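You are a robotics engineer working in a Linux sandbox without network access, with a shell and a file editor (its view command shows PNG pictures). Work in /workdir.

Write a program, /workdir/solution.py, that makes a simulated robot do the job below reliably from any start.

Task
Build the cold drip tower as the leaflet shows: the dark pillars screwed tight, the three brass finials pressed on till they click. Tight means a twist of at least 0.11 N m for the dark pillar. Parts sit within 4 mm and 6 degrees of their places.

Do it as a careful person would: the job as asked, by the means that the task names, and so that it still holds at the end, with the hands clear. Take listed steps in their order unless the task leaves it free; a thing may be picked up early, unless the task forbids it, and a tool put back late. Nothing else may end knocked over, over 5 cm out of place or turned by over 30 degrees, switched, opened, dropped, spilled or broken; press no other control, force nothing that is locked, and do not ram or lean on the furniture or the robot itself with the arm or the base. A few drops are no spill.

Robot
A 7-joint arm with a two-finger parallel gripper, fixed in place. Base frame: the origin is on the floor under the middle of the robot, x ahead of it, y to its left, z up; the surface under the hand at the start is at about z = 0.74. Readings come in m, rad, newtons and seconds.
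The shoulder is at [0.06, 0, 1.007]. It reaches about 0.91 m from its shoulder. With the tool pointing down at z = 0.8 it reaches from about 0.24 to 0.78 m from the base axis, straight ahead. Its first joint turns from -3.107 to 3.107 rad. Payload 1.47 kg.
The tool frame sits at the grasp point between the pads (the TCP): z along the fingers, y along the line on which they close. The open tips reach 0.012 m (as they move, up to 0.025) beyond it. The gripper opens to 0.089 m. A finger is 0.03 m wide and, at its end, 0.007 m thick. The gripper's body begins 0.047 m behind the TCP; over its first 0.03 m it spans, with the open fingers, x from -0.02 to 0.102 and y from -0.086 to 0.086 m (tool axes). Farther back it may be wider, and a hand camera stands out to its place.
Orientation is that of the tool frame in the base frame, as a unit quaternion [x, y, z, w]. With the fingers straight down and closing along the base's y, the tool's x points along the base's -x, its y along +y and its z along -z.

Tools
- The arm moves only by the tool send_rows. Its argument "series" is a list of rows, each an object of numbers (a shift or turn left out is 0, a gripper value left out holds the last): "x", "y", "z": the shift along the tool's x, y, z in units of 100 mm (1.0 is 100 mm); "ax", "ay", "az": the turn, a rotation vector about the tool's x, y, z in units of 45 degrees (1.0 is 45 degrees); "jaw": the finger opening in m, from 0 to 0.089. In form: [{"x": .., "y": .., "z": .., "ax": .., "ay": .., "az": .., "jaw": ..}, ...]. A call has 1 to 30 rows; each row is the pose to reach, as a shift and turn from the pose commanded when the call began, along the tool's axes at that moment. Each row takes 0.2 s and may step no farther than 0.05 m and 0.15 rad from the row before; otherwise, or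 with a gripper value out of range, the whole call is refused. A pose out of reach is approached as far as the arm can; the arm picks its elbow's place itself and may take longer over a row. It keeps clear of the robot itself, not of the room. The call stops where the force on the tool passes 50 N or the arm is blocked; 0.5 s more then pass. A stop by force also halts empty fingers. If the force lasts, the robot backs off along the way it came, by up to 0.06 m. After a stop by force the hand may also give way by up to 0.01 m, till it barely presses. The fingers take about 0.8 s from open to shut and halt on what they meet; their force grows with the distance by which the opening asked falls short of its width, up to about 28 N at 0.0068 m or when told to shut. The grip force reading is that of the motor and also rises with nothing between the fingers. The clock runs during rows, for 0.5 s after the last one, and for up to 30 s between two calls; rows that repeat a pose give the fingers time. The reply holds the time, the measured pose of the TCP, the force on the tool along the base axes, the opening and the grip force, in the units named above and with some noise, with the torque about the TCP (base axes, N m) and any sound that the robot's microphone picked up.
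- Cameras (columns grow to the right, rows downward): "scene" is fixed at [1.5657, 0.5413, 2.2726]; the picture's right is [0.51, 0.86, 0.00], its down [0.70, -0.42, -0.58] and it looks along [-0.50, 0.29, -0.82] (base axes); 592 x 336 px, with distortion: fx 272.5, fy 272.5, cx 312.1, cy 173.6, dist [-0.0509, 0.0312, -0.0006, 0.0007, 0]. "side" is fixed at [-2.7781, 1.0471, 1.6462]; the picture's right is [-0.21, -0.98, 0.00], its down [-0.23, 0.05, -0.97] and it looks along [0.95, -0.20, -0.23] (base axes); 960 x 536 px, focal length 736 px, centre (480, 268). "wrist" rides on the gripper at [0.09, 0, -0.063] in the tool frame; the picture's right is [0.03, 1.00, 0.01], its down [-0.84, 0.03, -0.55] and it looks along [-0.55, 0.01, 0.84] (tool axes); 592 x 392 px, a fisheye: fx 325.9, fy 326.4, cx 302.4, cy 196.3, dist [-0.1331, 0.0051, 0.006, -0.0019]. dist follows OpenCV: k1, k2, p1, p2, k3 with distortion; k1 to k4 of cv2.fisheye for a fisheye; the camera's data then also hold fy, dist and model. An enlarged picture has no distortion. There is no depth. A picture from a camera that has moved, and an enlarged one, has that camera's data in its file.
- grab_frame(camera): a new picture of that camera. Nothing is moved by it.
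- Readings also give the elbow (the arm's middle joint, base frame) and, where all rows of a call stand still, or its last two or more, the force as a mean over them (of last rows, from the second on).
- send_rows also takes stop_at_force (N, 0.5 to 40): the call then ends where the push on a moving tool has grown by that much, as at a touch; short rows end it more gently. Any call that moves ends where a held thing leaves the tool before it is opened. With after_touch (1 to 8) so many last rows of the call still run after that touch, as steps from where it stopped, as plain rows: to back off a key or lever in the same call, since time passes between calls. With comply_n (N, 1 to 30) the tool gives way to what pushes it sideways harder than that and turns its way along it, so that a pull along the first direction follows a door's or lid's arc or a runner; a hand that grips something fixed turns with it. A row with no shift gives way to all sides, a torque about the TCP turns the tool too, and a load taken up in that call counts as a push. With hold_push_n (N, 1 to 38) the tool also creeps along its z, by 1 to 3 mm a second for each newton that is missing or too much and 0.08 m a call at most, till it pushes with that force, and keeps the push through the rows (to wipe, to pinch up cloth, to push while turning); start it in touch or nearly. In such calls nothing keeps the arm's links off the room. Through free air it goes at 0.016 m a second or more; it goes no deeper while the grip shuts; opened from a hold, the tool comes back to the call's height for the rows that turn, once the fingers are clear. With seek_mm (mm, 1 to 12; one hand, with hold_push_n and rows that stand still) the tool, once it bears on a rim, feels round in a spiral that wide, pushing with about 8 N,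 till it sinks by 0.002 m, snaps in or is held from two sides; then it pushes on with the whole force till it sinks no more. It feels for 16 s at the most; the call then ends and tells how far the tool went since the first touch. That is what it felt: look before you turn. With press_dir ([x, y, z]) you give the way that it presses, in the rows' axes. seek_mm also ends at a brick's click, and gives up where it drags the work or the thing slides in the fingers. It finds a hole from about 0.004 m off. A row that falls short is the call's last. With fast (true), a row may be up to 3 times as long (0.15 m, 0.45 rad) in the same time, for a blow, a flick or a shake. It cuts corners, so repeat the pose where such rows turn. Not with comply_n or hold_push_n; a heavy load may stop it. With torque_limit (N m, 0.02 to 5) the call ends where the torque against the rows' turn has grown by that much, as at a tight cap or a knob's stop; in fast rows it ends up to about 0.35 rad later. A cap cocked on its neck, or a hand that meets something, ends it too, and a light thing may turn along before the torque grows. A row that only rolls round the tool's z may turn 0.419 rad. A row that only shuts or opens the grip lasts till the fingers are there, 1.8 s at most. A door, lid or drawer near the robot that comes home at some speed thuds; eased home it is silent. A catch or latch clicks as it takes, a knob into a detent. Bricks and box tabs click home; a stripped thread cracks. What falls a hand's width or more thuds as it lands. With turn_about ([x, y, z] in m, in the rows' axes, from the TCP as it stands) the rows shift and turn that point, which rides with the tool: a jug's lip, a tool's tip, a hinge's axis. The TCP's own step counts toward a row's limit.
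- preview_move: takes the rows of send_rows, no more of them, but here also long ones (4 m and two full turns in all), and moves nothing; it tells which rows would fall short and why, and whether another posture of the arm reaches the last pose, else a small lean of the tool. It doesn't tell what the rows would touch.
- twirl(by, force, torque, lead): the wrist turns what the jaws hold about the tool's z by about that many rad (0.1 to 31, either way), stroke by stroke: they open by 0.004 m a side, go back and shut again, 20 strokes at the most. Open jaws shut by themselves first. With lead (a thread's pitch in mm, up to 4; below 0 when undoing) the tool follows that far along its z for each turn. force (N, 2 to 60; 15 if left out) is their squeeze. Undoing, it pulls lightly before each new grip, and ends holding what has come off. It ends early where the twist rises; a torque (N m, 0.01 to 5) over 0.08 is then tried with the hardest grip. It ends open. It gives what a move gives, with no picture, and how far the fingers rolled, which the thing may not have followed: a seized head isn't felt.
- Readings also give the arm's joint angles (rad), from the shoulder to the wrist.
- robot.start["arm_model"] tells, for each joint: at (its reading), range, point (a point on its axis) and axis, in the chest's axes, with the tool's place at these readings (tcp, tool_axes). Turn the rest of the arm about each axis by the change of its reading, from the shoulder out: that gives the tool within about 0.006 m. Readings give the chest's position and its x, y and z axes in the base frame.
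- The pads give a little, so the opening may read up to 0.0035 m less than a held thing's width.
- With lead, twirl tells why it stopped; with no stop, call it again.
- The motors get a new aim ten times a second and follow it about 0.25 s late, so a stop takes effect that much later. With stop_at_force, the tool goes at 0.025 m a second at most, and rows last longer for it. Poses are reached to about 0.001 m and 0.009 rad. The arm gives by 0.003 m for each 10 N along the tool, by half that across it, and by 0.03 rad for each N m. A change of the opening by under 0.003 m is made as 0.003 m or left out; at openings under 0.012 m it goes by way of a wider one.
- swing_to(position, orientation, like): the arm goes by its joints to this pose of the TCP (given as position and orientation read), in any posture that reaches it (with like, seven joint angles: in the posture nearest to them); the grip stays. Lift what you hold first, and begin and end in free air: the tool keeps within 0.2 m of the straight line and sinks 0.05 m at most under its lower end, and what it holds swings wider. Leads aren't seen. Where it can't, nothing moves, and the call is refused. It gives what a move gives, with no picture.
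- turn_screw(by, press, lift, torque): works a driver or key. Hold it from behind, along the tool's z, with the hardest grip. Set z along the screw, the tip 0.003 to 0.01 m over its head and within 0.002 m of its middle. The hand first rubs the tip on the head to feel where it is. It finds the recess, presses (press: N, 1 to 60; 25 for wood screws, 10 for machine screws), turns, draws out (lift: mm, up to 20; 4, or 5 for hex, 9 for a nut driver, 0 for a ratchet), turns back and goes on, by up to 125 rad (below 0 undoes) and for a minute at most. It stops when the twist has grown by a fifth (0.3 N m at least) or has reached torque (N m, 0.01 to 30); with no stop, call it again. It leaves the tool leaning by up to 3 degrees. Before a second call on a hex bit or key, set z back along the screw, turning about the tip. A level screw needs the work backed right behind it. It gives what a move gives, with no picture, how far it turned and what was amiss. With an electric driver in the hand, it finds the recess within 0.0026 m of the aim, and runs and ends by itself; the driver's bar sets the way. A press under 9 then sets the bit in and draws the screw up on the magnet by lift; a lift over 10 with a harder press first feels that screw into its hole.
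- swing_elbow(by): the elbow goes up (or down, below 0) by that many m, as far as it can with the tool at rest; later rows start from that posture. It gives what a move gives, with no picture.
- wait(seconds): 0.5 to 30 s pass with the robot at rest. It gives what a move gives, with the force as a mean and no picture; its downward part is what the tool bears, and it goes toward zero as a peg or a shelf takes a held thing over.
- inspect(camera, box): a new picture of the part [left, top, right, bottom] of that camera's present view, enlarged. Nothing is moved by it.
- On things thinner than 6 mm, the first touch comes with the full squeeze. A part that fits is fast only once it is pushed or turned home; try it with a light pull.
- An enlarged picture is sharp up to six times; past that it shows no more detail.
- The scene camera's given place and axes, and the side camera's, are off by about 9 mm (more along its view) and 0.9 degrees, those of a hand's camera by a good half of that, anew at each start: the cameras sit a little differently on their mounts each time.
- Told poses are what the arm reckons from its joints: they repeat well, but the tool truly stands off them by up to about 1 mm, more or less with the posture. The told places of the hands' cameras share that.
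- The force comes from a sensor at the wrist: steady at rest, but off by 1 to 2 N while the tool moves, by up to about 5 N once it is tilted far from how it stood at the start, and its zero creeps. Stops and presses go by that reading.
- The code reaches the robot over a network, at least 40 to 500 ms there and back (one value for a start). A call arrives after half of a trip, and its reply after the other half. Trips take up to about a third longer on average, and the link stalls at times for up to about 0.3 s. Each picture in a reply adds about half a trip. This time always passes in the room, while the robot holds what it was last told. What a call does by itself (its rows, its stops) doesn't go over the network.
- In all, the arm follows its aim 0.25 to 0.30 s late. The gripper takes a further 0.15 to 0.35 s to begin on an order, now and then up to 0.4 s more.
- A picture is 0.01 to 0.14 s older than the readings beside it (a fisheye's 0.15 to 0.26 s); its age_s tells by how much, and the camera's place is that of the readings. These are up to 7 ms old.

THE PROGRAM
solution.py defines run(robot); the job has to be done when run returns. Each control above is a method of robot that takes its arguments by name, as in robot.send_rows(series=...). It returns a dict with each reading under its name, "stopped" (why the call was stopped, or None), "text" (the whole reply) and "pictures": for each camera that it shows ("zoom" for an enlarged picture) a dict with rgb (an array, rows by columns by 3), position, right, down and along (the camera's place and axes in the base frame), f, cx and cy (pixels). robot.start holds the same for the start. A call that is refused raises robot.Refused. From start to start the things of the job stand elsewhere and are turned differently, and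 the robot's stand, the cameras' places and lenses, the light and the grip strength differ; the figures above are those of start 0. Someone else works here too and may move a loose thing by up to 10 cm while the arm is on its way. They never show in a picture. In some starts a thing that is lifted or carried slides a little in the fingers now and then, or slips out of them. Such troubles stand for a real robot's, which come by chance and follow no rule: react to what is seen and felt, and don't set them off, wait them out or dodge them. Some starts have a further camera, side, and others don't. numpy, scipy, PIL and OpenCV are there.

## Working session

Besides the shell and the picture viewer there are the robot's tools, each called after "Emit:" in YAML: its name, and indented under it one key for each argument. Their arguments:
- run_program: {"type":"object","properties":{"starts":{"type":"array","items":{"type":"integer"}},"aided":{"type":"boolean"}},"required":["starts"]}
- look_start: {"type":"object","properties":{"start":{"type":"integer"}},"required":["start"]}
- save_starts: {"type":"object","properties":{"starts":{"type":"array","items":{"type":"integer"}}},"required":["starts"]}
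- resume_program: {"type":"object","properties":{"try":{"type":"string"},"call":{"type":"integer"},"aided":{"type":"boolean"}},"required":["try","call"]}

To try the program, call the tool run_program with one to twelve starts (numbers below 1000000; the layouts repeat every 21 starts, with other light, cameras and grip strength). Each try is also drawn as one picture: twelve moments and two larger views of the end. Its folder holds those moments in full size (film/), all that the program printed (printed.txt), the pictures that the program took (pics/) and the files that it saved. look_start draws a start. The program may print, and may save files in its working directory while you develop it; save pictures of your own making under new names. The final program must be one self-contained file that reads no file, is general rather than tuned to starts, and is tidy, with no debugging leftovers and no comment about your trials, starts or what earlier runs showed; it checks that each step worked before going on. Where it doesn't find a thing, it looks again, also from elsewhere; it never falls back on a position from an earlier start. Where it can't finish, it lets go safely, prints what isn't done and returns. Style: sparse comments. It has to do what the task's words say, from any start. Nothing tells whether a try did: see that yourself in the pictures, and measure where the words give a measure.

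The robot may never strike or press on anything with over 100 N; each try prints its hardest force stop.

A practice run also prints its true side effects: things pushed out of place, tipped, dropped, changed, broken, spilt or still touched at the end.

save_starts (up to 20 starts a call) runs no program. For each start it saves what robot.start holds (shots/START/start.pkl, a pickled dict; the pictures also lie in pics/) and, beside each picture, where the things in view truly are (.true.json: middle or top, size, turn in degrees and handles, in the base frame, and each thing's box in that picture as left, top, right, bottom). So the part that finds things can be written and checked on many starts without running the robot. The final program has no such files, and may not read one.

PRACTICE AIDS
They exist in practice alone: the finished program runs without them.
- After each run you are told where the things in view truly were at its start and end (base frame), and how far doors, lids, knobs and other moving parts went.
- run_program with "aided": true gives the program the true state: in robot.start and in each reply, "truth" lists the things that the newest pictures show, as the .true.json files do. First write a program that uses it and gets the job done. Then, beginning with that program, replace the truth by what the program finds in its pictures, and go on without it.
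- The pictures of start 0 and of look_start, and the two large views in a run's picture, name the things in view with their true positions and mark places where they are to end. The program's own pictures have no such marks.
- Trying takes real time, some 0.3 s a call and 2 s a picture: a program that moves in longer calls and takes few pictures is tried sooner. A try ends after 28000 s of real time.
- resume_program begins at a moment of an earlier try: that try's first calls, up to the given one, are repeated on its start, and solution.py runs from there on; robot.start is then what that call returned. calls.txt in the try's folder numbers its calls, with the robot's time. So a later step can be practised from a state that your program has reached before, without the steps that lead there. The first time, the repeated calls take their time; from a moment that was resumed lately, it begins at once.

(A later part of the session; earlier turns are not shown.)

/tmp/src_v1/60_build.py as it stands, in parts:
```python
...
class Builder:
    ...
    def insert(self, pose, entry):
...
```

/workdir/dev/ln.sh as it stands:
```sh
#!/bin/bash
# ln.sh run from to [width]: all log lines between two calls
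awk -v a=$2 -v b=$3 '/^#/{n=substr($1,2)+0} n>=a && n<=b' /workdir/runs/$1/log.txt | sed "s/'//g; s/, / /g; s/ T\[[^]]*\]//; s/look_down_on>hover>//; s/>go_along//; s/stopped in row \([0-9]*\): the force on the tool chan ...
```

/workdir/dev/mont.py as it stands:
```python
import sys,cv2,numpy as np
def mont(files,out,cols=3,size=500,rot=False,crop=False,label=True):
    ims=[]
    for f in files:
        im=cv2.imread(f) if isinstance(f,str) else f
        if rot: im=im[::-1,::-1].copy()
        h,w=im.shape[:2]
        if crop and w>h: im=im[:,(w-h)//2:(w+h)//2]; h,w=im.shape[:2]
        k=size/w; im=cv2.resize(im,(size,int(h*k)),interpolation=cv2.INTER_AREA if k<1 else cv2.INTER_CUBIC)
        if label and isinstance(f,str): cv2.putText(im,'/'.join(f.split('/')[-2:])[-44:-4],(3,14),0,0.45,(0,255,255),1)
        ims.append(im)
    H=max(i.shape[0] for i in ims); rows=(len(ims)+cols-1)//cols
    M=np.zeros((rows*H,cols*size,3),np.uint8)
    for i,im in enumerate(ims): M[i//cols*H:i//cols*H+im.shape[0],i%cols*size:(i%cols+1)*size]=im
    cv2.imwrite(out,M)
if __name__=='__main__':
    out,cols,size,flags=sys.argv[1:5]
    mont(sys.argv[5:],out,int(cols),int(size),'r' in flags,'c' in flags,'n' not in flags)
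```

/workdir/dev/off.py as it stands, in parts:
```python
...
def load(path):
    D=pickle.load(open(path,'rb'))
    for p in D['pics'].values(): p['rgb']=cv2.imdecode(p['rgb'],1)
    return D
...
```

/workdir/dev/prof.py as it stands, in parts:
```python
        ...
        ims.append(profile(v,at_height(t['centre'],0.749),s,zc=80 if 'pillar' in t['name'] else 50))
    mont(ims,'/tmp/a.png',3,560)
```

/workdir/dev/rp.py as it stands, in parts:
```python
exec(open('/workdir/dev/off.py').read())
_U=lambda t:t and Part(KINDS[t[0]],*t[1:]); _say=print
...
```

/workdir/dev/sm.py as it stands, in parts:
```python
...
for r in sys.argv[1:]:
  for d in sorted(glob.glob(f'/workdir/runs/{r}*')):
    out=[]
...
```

```bash
cd /workdir && dev/ln.sh 021_start2 173 178 130; dev/ln.sh 021_start18 122 127 130;  dev/ln.sh 021_start15 193 197 130; dev/ln.sh 021_start15 395 399 130; dev/ln.sh 021_start15 600 604 330; dev/ln.sh 021_start9 331 338 130; grep -h twirl runs/021_start18/log.txt | grep '^#' | cut -c1-200;  grep "stock" runs/021_start15/log.txt | sed "s/'//g; s/, / /g; s/stock.*(pale/stock/"; grep -h STEP runs/021_start15/log.txt | tail -3
```

```text
#173 550s pick>grasp>grip 2  p[454.8,-345.7,841.7] F[1.2,-0.6,0.6] w44.7 q[-0.8,0.3,0.1,2.0,-0.1,0.8,0.0] 
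#174 553s pick>feel 8 {8} p[454.5,-345.4,871.1] F[1.0,-0.5,-0.5] w44.7 q[-0.8,0.3,0.1,2.0,-0.0,0.9,0.0] 
#176 555s put>bring>hover>travel 23  p[454.3,-345.3,987.7] F[1.5,-0.6,0.3] w14.1 q[-0.8,0.2,0.1,1.8,-0.0,1.2,-0.0] stopped in row 
  send_rows 176  [1.5,-0.6,0.3] stopped in row 4: the held thing left the tool; the commanded pose is now the measured one
  TROUBLE 176 the glass carafe slipped from the fingers
#177 557s recover>grip 2  p[454.4,-345.5,987.8] F[1.1,-0.6,0.4] w0.0 q[-0.8,0.2,0.1,1.8,-0.0,1.2,-0.0] 
#178 558s recover>release>grip 2  p[454.4,-345.5,987.9] F[1.1,-0.6,0.4] w12.0 q[-0.8,0.2,0.1,1.8,-0.0,1.2,-0.0] 
#122 295s pick>grasp>grip 2  p[489.1,-543.3,853.3] F[-0.2,0.5,0.5] w19.1 q[-0.8,0.9,-0.2,1.0,0.1,1.2,-0.8] 
#123 297s pick>feel 7 {8} p[489.1,-543.4,884.4] F[-0.1,0.6,-0.1] w19.1 q[-0.8,0.9,-0.2,0.9,0.1,1.3,-0.8] 
#125 301s put>bring>hover>travel 20  p[459.5,-322.8,967.7] F[-0.3,1.0,0.6] w0.0 q[-0.5,0.1,-0.1,1.9,0.0,1.1,-0.3] heard: thud stop
  send_rows 125  [-0.3,1.0,0.6] heard: thud stopped in row 15: the held thing left the tool; the commanded pose is now the measure
  TROUBLE 125 the dark pillar slipped from the fingers
#126 302s recover>grip 2  p[459.5,-323.1,967.3] F[-0.2,0.6,0.3] w0.0 q[-0.5,0.1,-0.1,1.9,0.0,1.1,-0.3] 
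#127 304s recover>release>grip 2  p[459.4,-323.1,967.3] F[-0.2,0.5,0.3] w11.9 q[-0.5,0.1,-0.1,1.9,0.0,1.1,-0.3] 
#193 524s pick>grasp>grip 2  p[483.9,316.8,776.5] F[-0.5,0.1,0.4] w70.7 q[0.3,0.5,0.3,2.0,-0.2,0.7,0.2] 
#194 526s pick>feel 8 {8} p[483.8,317.1,806.3] F[-0.4,0.1,-1.6] w70.7 q[0.3,0.4,0.3,2.0,-0.2,0.8,0.2] 
#196 528s put>bring>hover>travel 17  p[486.0,251.8,937.1] F[-0.8,0.0,-0.1] w22.9 q[0.2,0.1,0.3,2.0,-0.0,1.0,0.2] stopped in row 8:
  send_rows 196  [-0.8,0.0,-0.1] stopped in row 8: the held thing left the tool; the commanded pose is now the measured one
  TROUBLE 196 the round shelf slipped from the fingers
#197 530s recover>grip 2  p[486.5,251.7,937.3] F[-0.4,0.1,0.0] w0.0 q[0.2,0.1,0.3,2.0,-0.0,1.0,0.2] 
#395 848s pick>grasp>grip 2  p[435.0,539.9,771.2] F[-0.1,0.3,0.0] w20.3 q[1.2,0.9,-0.3,1.3,0.3,1.0,1.8] 
#396 850s pick>feel 8 {8} p[435.1,539.4,800.5] F[-0.4,0.2,-0.7] w20.3 q[1.2,0.8,-0.3,1.3,0.3,1.0,1.8] 
#398 855s put>bring>hover>travel 30  p[531.1,327.6,997.5] F[-0.1,0.3,0.2] w0.0 q[0.5,0.4,-0.1,1.5,0.6,1.4,0.3] heard: thud stopped
  send_rows 398  [-0.1,0.3,0.2] heard: thud stopped in row 18: the held thing left the tool; the commanded pose is now the measure
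  TROUBLE 398 the brass finial slipped from the fingers
#399 856s recover>grip 2  p[531.3,327.3,997.4] F[-0.0,0.3,-0.0] w0.0 q[0.5,0.4,-0.1,1.5,0.6,1.4,0.3] 
#600 1160s pick>find>sweep>go>travel 9  p[317.6,-447.4,1129.6] F[-0.1,0.4,-0.2] w88.4 q[0.2,-0.7,-1.0,2.1,-0.9,1.0,0.6] 
  seek 601 (finial 0.58 [219.0,681.0,754.0] [-0.68,0.73,0.07])
#603 1176s ck>locate>travel 30  p[625.3,292.9,934.5] F[-0.2,0.6,-0.4] w88.4 q[2.8,-0.8,-1.9,1.6,-0.9,1.1,-0.1] 
#604 1178s ck>locate>travel 19  p[561.1,416.5,906.9] F[0.0,0.4,-0.5] w88.4 q[3.1,-1.0,-1.9,1.4,-1.0,1.2,-0.2] out of reach approached as far as the arm can: row 5 (row 5: joint 1 at its end (1 is at the shoulder); short by 0.013 m and 0.035 rad) the forearm leant on something up to 29 N heard: pop pop stops so far: 1 stopped in 
  send_rows 604  [0.0,0.4,-0.5] out of reach approached as far as the arm can: row 5 (row 5: joint 1 at its end (1 is at the shoulder); short by 0.013 
  TROUBLE 604 the hand was held up: stopped in row 6: the arm was blocked (forearm on something outside); the commanded pose is now the measured one
#331 728s pick>grasp>grip 2  p[656.5,-310.5,870.1] F[0.3,-0.1,0.5] w19.6 q[-0.4,0.8,-0.2,1.1,0.2,1.2,-0.0] 
#332 730s pick>feel 7 {8} p[656.5,-310.5,900.0] F[0.3,-0.2,0.3] w19.3 q[-0.4,0.8,-0.2,1.1,0.2,1.3,-0.0] 
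#334 733s put>bring>hover>travel 10  p[578.6,-191.4,1038.1] F[0.3,0.2,-0.1] w19.3 q[-0.2,0.3,-0.2,1.5,0.1,1.4,-0.0] 
  held 335 pale 0.94 foot moved [-5.1,0.1,11.7] turned [-0.0,-0.06,0.0]
  measure 336 shelf True 0.84 [563.6,-131.2,858.9] moved [-0.4,0.3,-0.0] axis [-0.0,0.0] spin 44.0
#337 736s put>lower>settle 6 {5} p[577.1,-190.5,1014.0] F[0.4,0.4,0.3] w19.3 q[-0.2,0.2,-0.2,1.7,0.1,1.2,-0.0] 
#338 738s put>lower>settle 2  p[576.2,-189.0,1014.8] F[0.6,0.0,0.1] w19.3 q[-0.2,0.2,-0.2,1.7,0.0,1.2,-0.0] 
#105 247s secure>screw twirl {'by': 22, 'force': 15, 'torque': 0.15, 'lead': 1.25} p[474.4,-150.2,862.2] F[-0.2,0.7,0.2] T[-0.11,-0.04,-0.01] w28.7 q[-0.1,0.1,-0.3,2.3,0.0,0.8,2.6] fingers rolled: 18.
#106 272s secure>screw twirl {'by': 22, 'force': 15, 'torque': 0.15, 'lead': 1.25} p[474.3,-149.9,862.1] F[-0.1,0.5,0.5] T[-0.09,-0.02,-0.01] w28.7 q[-0.1,0.1,-0.2,2.3,-0.0,0.8,1.5] fingers rolled: 2.
#229 555s secure>screw twirl {'by': 22, 'force': 15, 'torque': 0.15, 'lead': 1.25} p[456.5,-255.6,860.8] F[0.0,0.6,0.2] T[-0.1,0.02,-0.01] w29.3 q[-0.2,0.2,-0.4,2.2,0.1,0.8,2.7] fingers rolled: 19.199
#230 579s secure>screw twirl {'by': 22, 'force': 15, 'torque': 0.15, 'lead': 1.25} p[456.4,-255.3,860.1] F[-0.1,0.3,0.3] T[-0.06,0.02,-0.01] w28.7 q[-0.3,0.2,-0.3,2.2,0.1,0.8,0.9] fingers rolled: 2.30
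  stock 0.62 [655.0,-193.0]) (finial 0.76 [429.0,548.0]) (finial 0.72 [275.0,509.0]) (finial 0.7 [566.0,493.0])]
STEP 12 brass finial after call 383 cpu 69
STEP 13 brass finial after call 540 cpu 121
STEP 14 brass finial after call 570 cpu 124
```

```bash
cd /workdir && cat > dev/pic.py <<'EOF'
import sys,glob,pickle,cv2
sys.path.insert(0,'/workdir/dev')
from mont import mont
# pic.py cols size run:call ...   (overlay if there is one, else the raw picture)
ims=[]
for a in sys.argv[3:]:
    if ':' in a: r,a=a.split(':')
    n=int(a); d=glob.glob(f'/workdir/runs/{r}')[0]; f=glob.glob(f'{d}/v{n:04d}*')
    if not f: n=max(k for k in [int(x[-8:-4]) for x in glob.glob(f'{d}/p*.pkl')] if k<=n)
    im=cv2.imread(f[-1]) if f else cv2.imdecode(pickle.load(open(f'{d}/p{n:04d}.pkl','rb'))['rgb'],1)[...,::-1].copy()
    h,w=im.shape[:2]
    if h>w: im=cv2.copyMakeBorder(im,0,0,0,h-w,0)
    cv2.putText(im,f'{r} {n}',(4,22),0,0.8,(0,255,255),2); ims.append(im)
mont(ims,'/tmp/a.png',int(sys.argv[1]),int(sys.argv[2]))
EOF
python3 dev/pic.py 3 470 021_start2:188 021_start18:137 021_start15:410 021_start18:179 180 248 021_start9:335 424 021_start18:280
```

```text
(no output)
```

View /tmp/a.png

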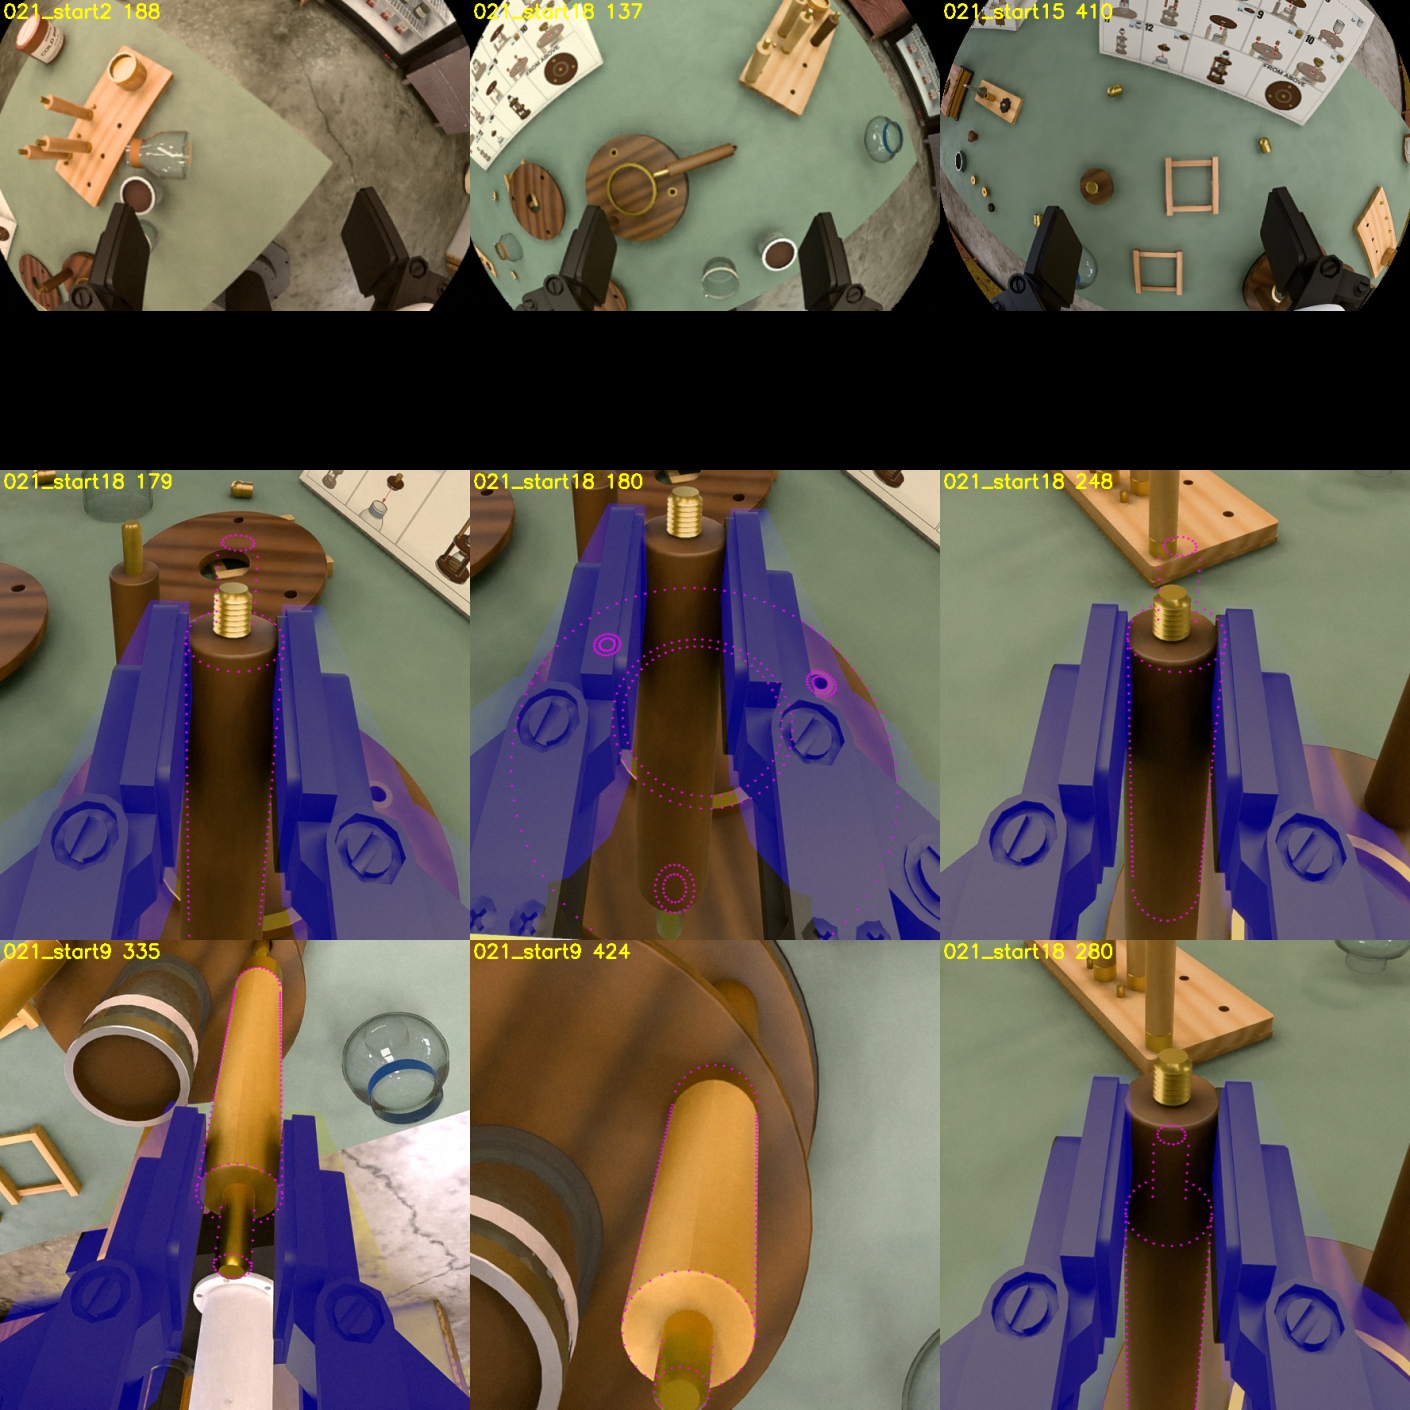

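```bash
cd /workdir && for r in 021_start15 021_start9 021_start2 019_start3; do grep -B1 swing_to runs/$r/calls.txt | tr '\n' ' '; echo; grep '^#' runs/$r/log.txt | grep -B1 swing_to | grep -o 'q\[[^]]*\]' | tr '\n' ' '; echo; done; dev/ln.sh 021_start9 340 431 120 | grep -v '^#' | grep -v lowered | tail -13; dev/ln.sh 021_start9 416 423 120
```

```text
2 2.6 s send_rows 3 6.2 s swing_to -- 612 1188.8 s send_rows 613 1191.3 s swing_to 
q[-0.6,-0.1,-0.1,1.3,-0.0,2.0,2.4] q[-0.6,-0.1,-0.1,1.3,-0.0,2.0,0.0] q[1.9,-0.3,-1.0,1.3,-0.3,2.0,0.3] q[0.5,-0.1,-0.0,1.3,0.0,2.0,0.0] 
2 3.4 s send_rows 3 7.0 s swing_to 
q[1.8,-0.3,-1.0,1.3,-0.3,2.0,-2.5] q[0.4,-0.1,-0.1,1.3,-0.0,2.0,0.0] 
2 3.9 s send_rows 3 8.3 s swing_to 
q[1.7,-0.6,-1.0,1.2,-0.6,2.2,-2.9] q[-0.1,-0.1,-0.1,1.3,-0.0,2.0,0.0] 
1 1.6 s send_rows 2 5.7 s swing_to -- 453 1109.3 s send_rows 454 1112.0 s swing_to -- 483 1157.5 s send_rows 484 1158.5 s swing_to 
q[2.2,-0.3,-1.1,1.2,-0.3,2.0,0.3] q[0.8,-0.1,-0.0,1.2,-0.0,2.0,0.0] q[0.6,-0.1,0.1,1.3,0.0,2.0,-0.0] q[0.6,-0.1,0.1,1.2,0.0,2.0,-0.0] 
    ~~~~~~~~~~~~~~~~~~~~^^
  File "solution.py" line 1490 in build
    self.install(seat)
    ~~~~~~~~~~~~^^^^^^
  File "solution.py" line 1582 in _inst
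    return _install(s seat)
  File "solution.py" line 1467 in install
    return self.secure(tower[-1])
           ~~~~~~~~~~~^^^^^^^^^^^
  File "solution.py" line 1387 in secure
    raise RuntimeError(f"the {part.kind.name} is not seen in its place")
RuntimeError: the pale pillar is not seen in its place

#416 838s put>lower>feel 7 {14} p[579.2,-192.4,1000.0] F[-0.5,1.1,14.1] w18.7 q[-0.2,0.2,-0.2,1.8,0.0,1.1,-0.0] 
  lowered 416 False [4.6,-2.6,2.2] F [-0.5,1.1,14.1]
#417 840s put>lower>feel 8 {20} p[582.3,-193.8,998.3] F[-0.1,0.5,26.5] w18.7 q[-0.2,0.2,-0.2,1.8,0.1,1.0,-0.0] 
  lowered 417 False [7.7,-4.0,0.5] F [-0.1,0.5,26.5]
#418 842s secure>release>grip 2  p[583.2,-194.0,998.3] F[0.0,0.2,0.7] w32.0 q[-0.2,0.2,-0.2,1.8,0.1,1.0,-0.0] 
#419 844s secure>release 4  p[576.9,-192.3,995.9] F[0.2,0.0,0.5] w32.0 q[-0.2,0.2,-0.2,1.8,0.0,1.1,-0.0] 
#421 845s secure>travel 2  p[574.9,-192.1,1055.4] F[0.1,-0.2,0.1] w32.0 q[-0.2,0.1,-0.2,1.6,0.0,1.2,-0.0] 
#422 847s secure>travel 4  p[574.5,-191.8,1077.3] F[-0.1,0.1,0.8] w88.4 q[-0.2,0.1,-0.2,1.6,0.0,1.3,-0.0] 
#423 848s secure>travel 2  p[571.5,-190.5,1076.5] F[0.2,0.3,0.7] w88.4 q[-0.2,0.2,-0.2,1.6,0.0,1.3,-0.0] 
  measure 424 pale True 0.94 [577.8,-190.5,868.2] moved [-12.6,5.1,0.0] axis [0.0,0.0] spin 10.4
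```

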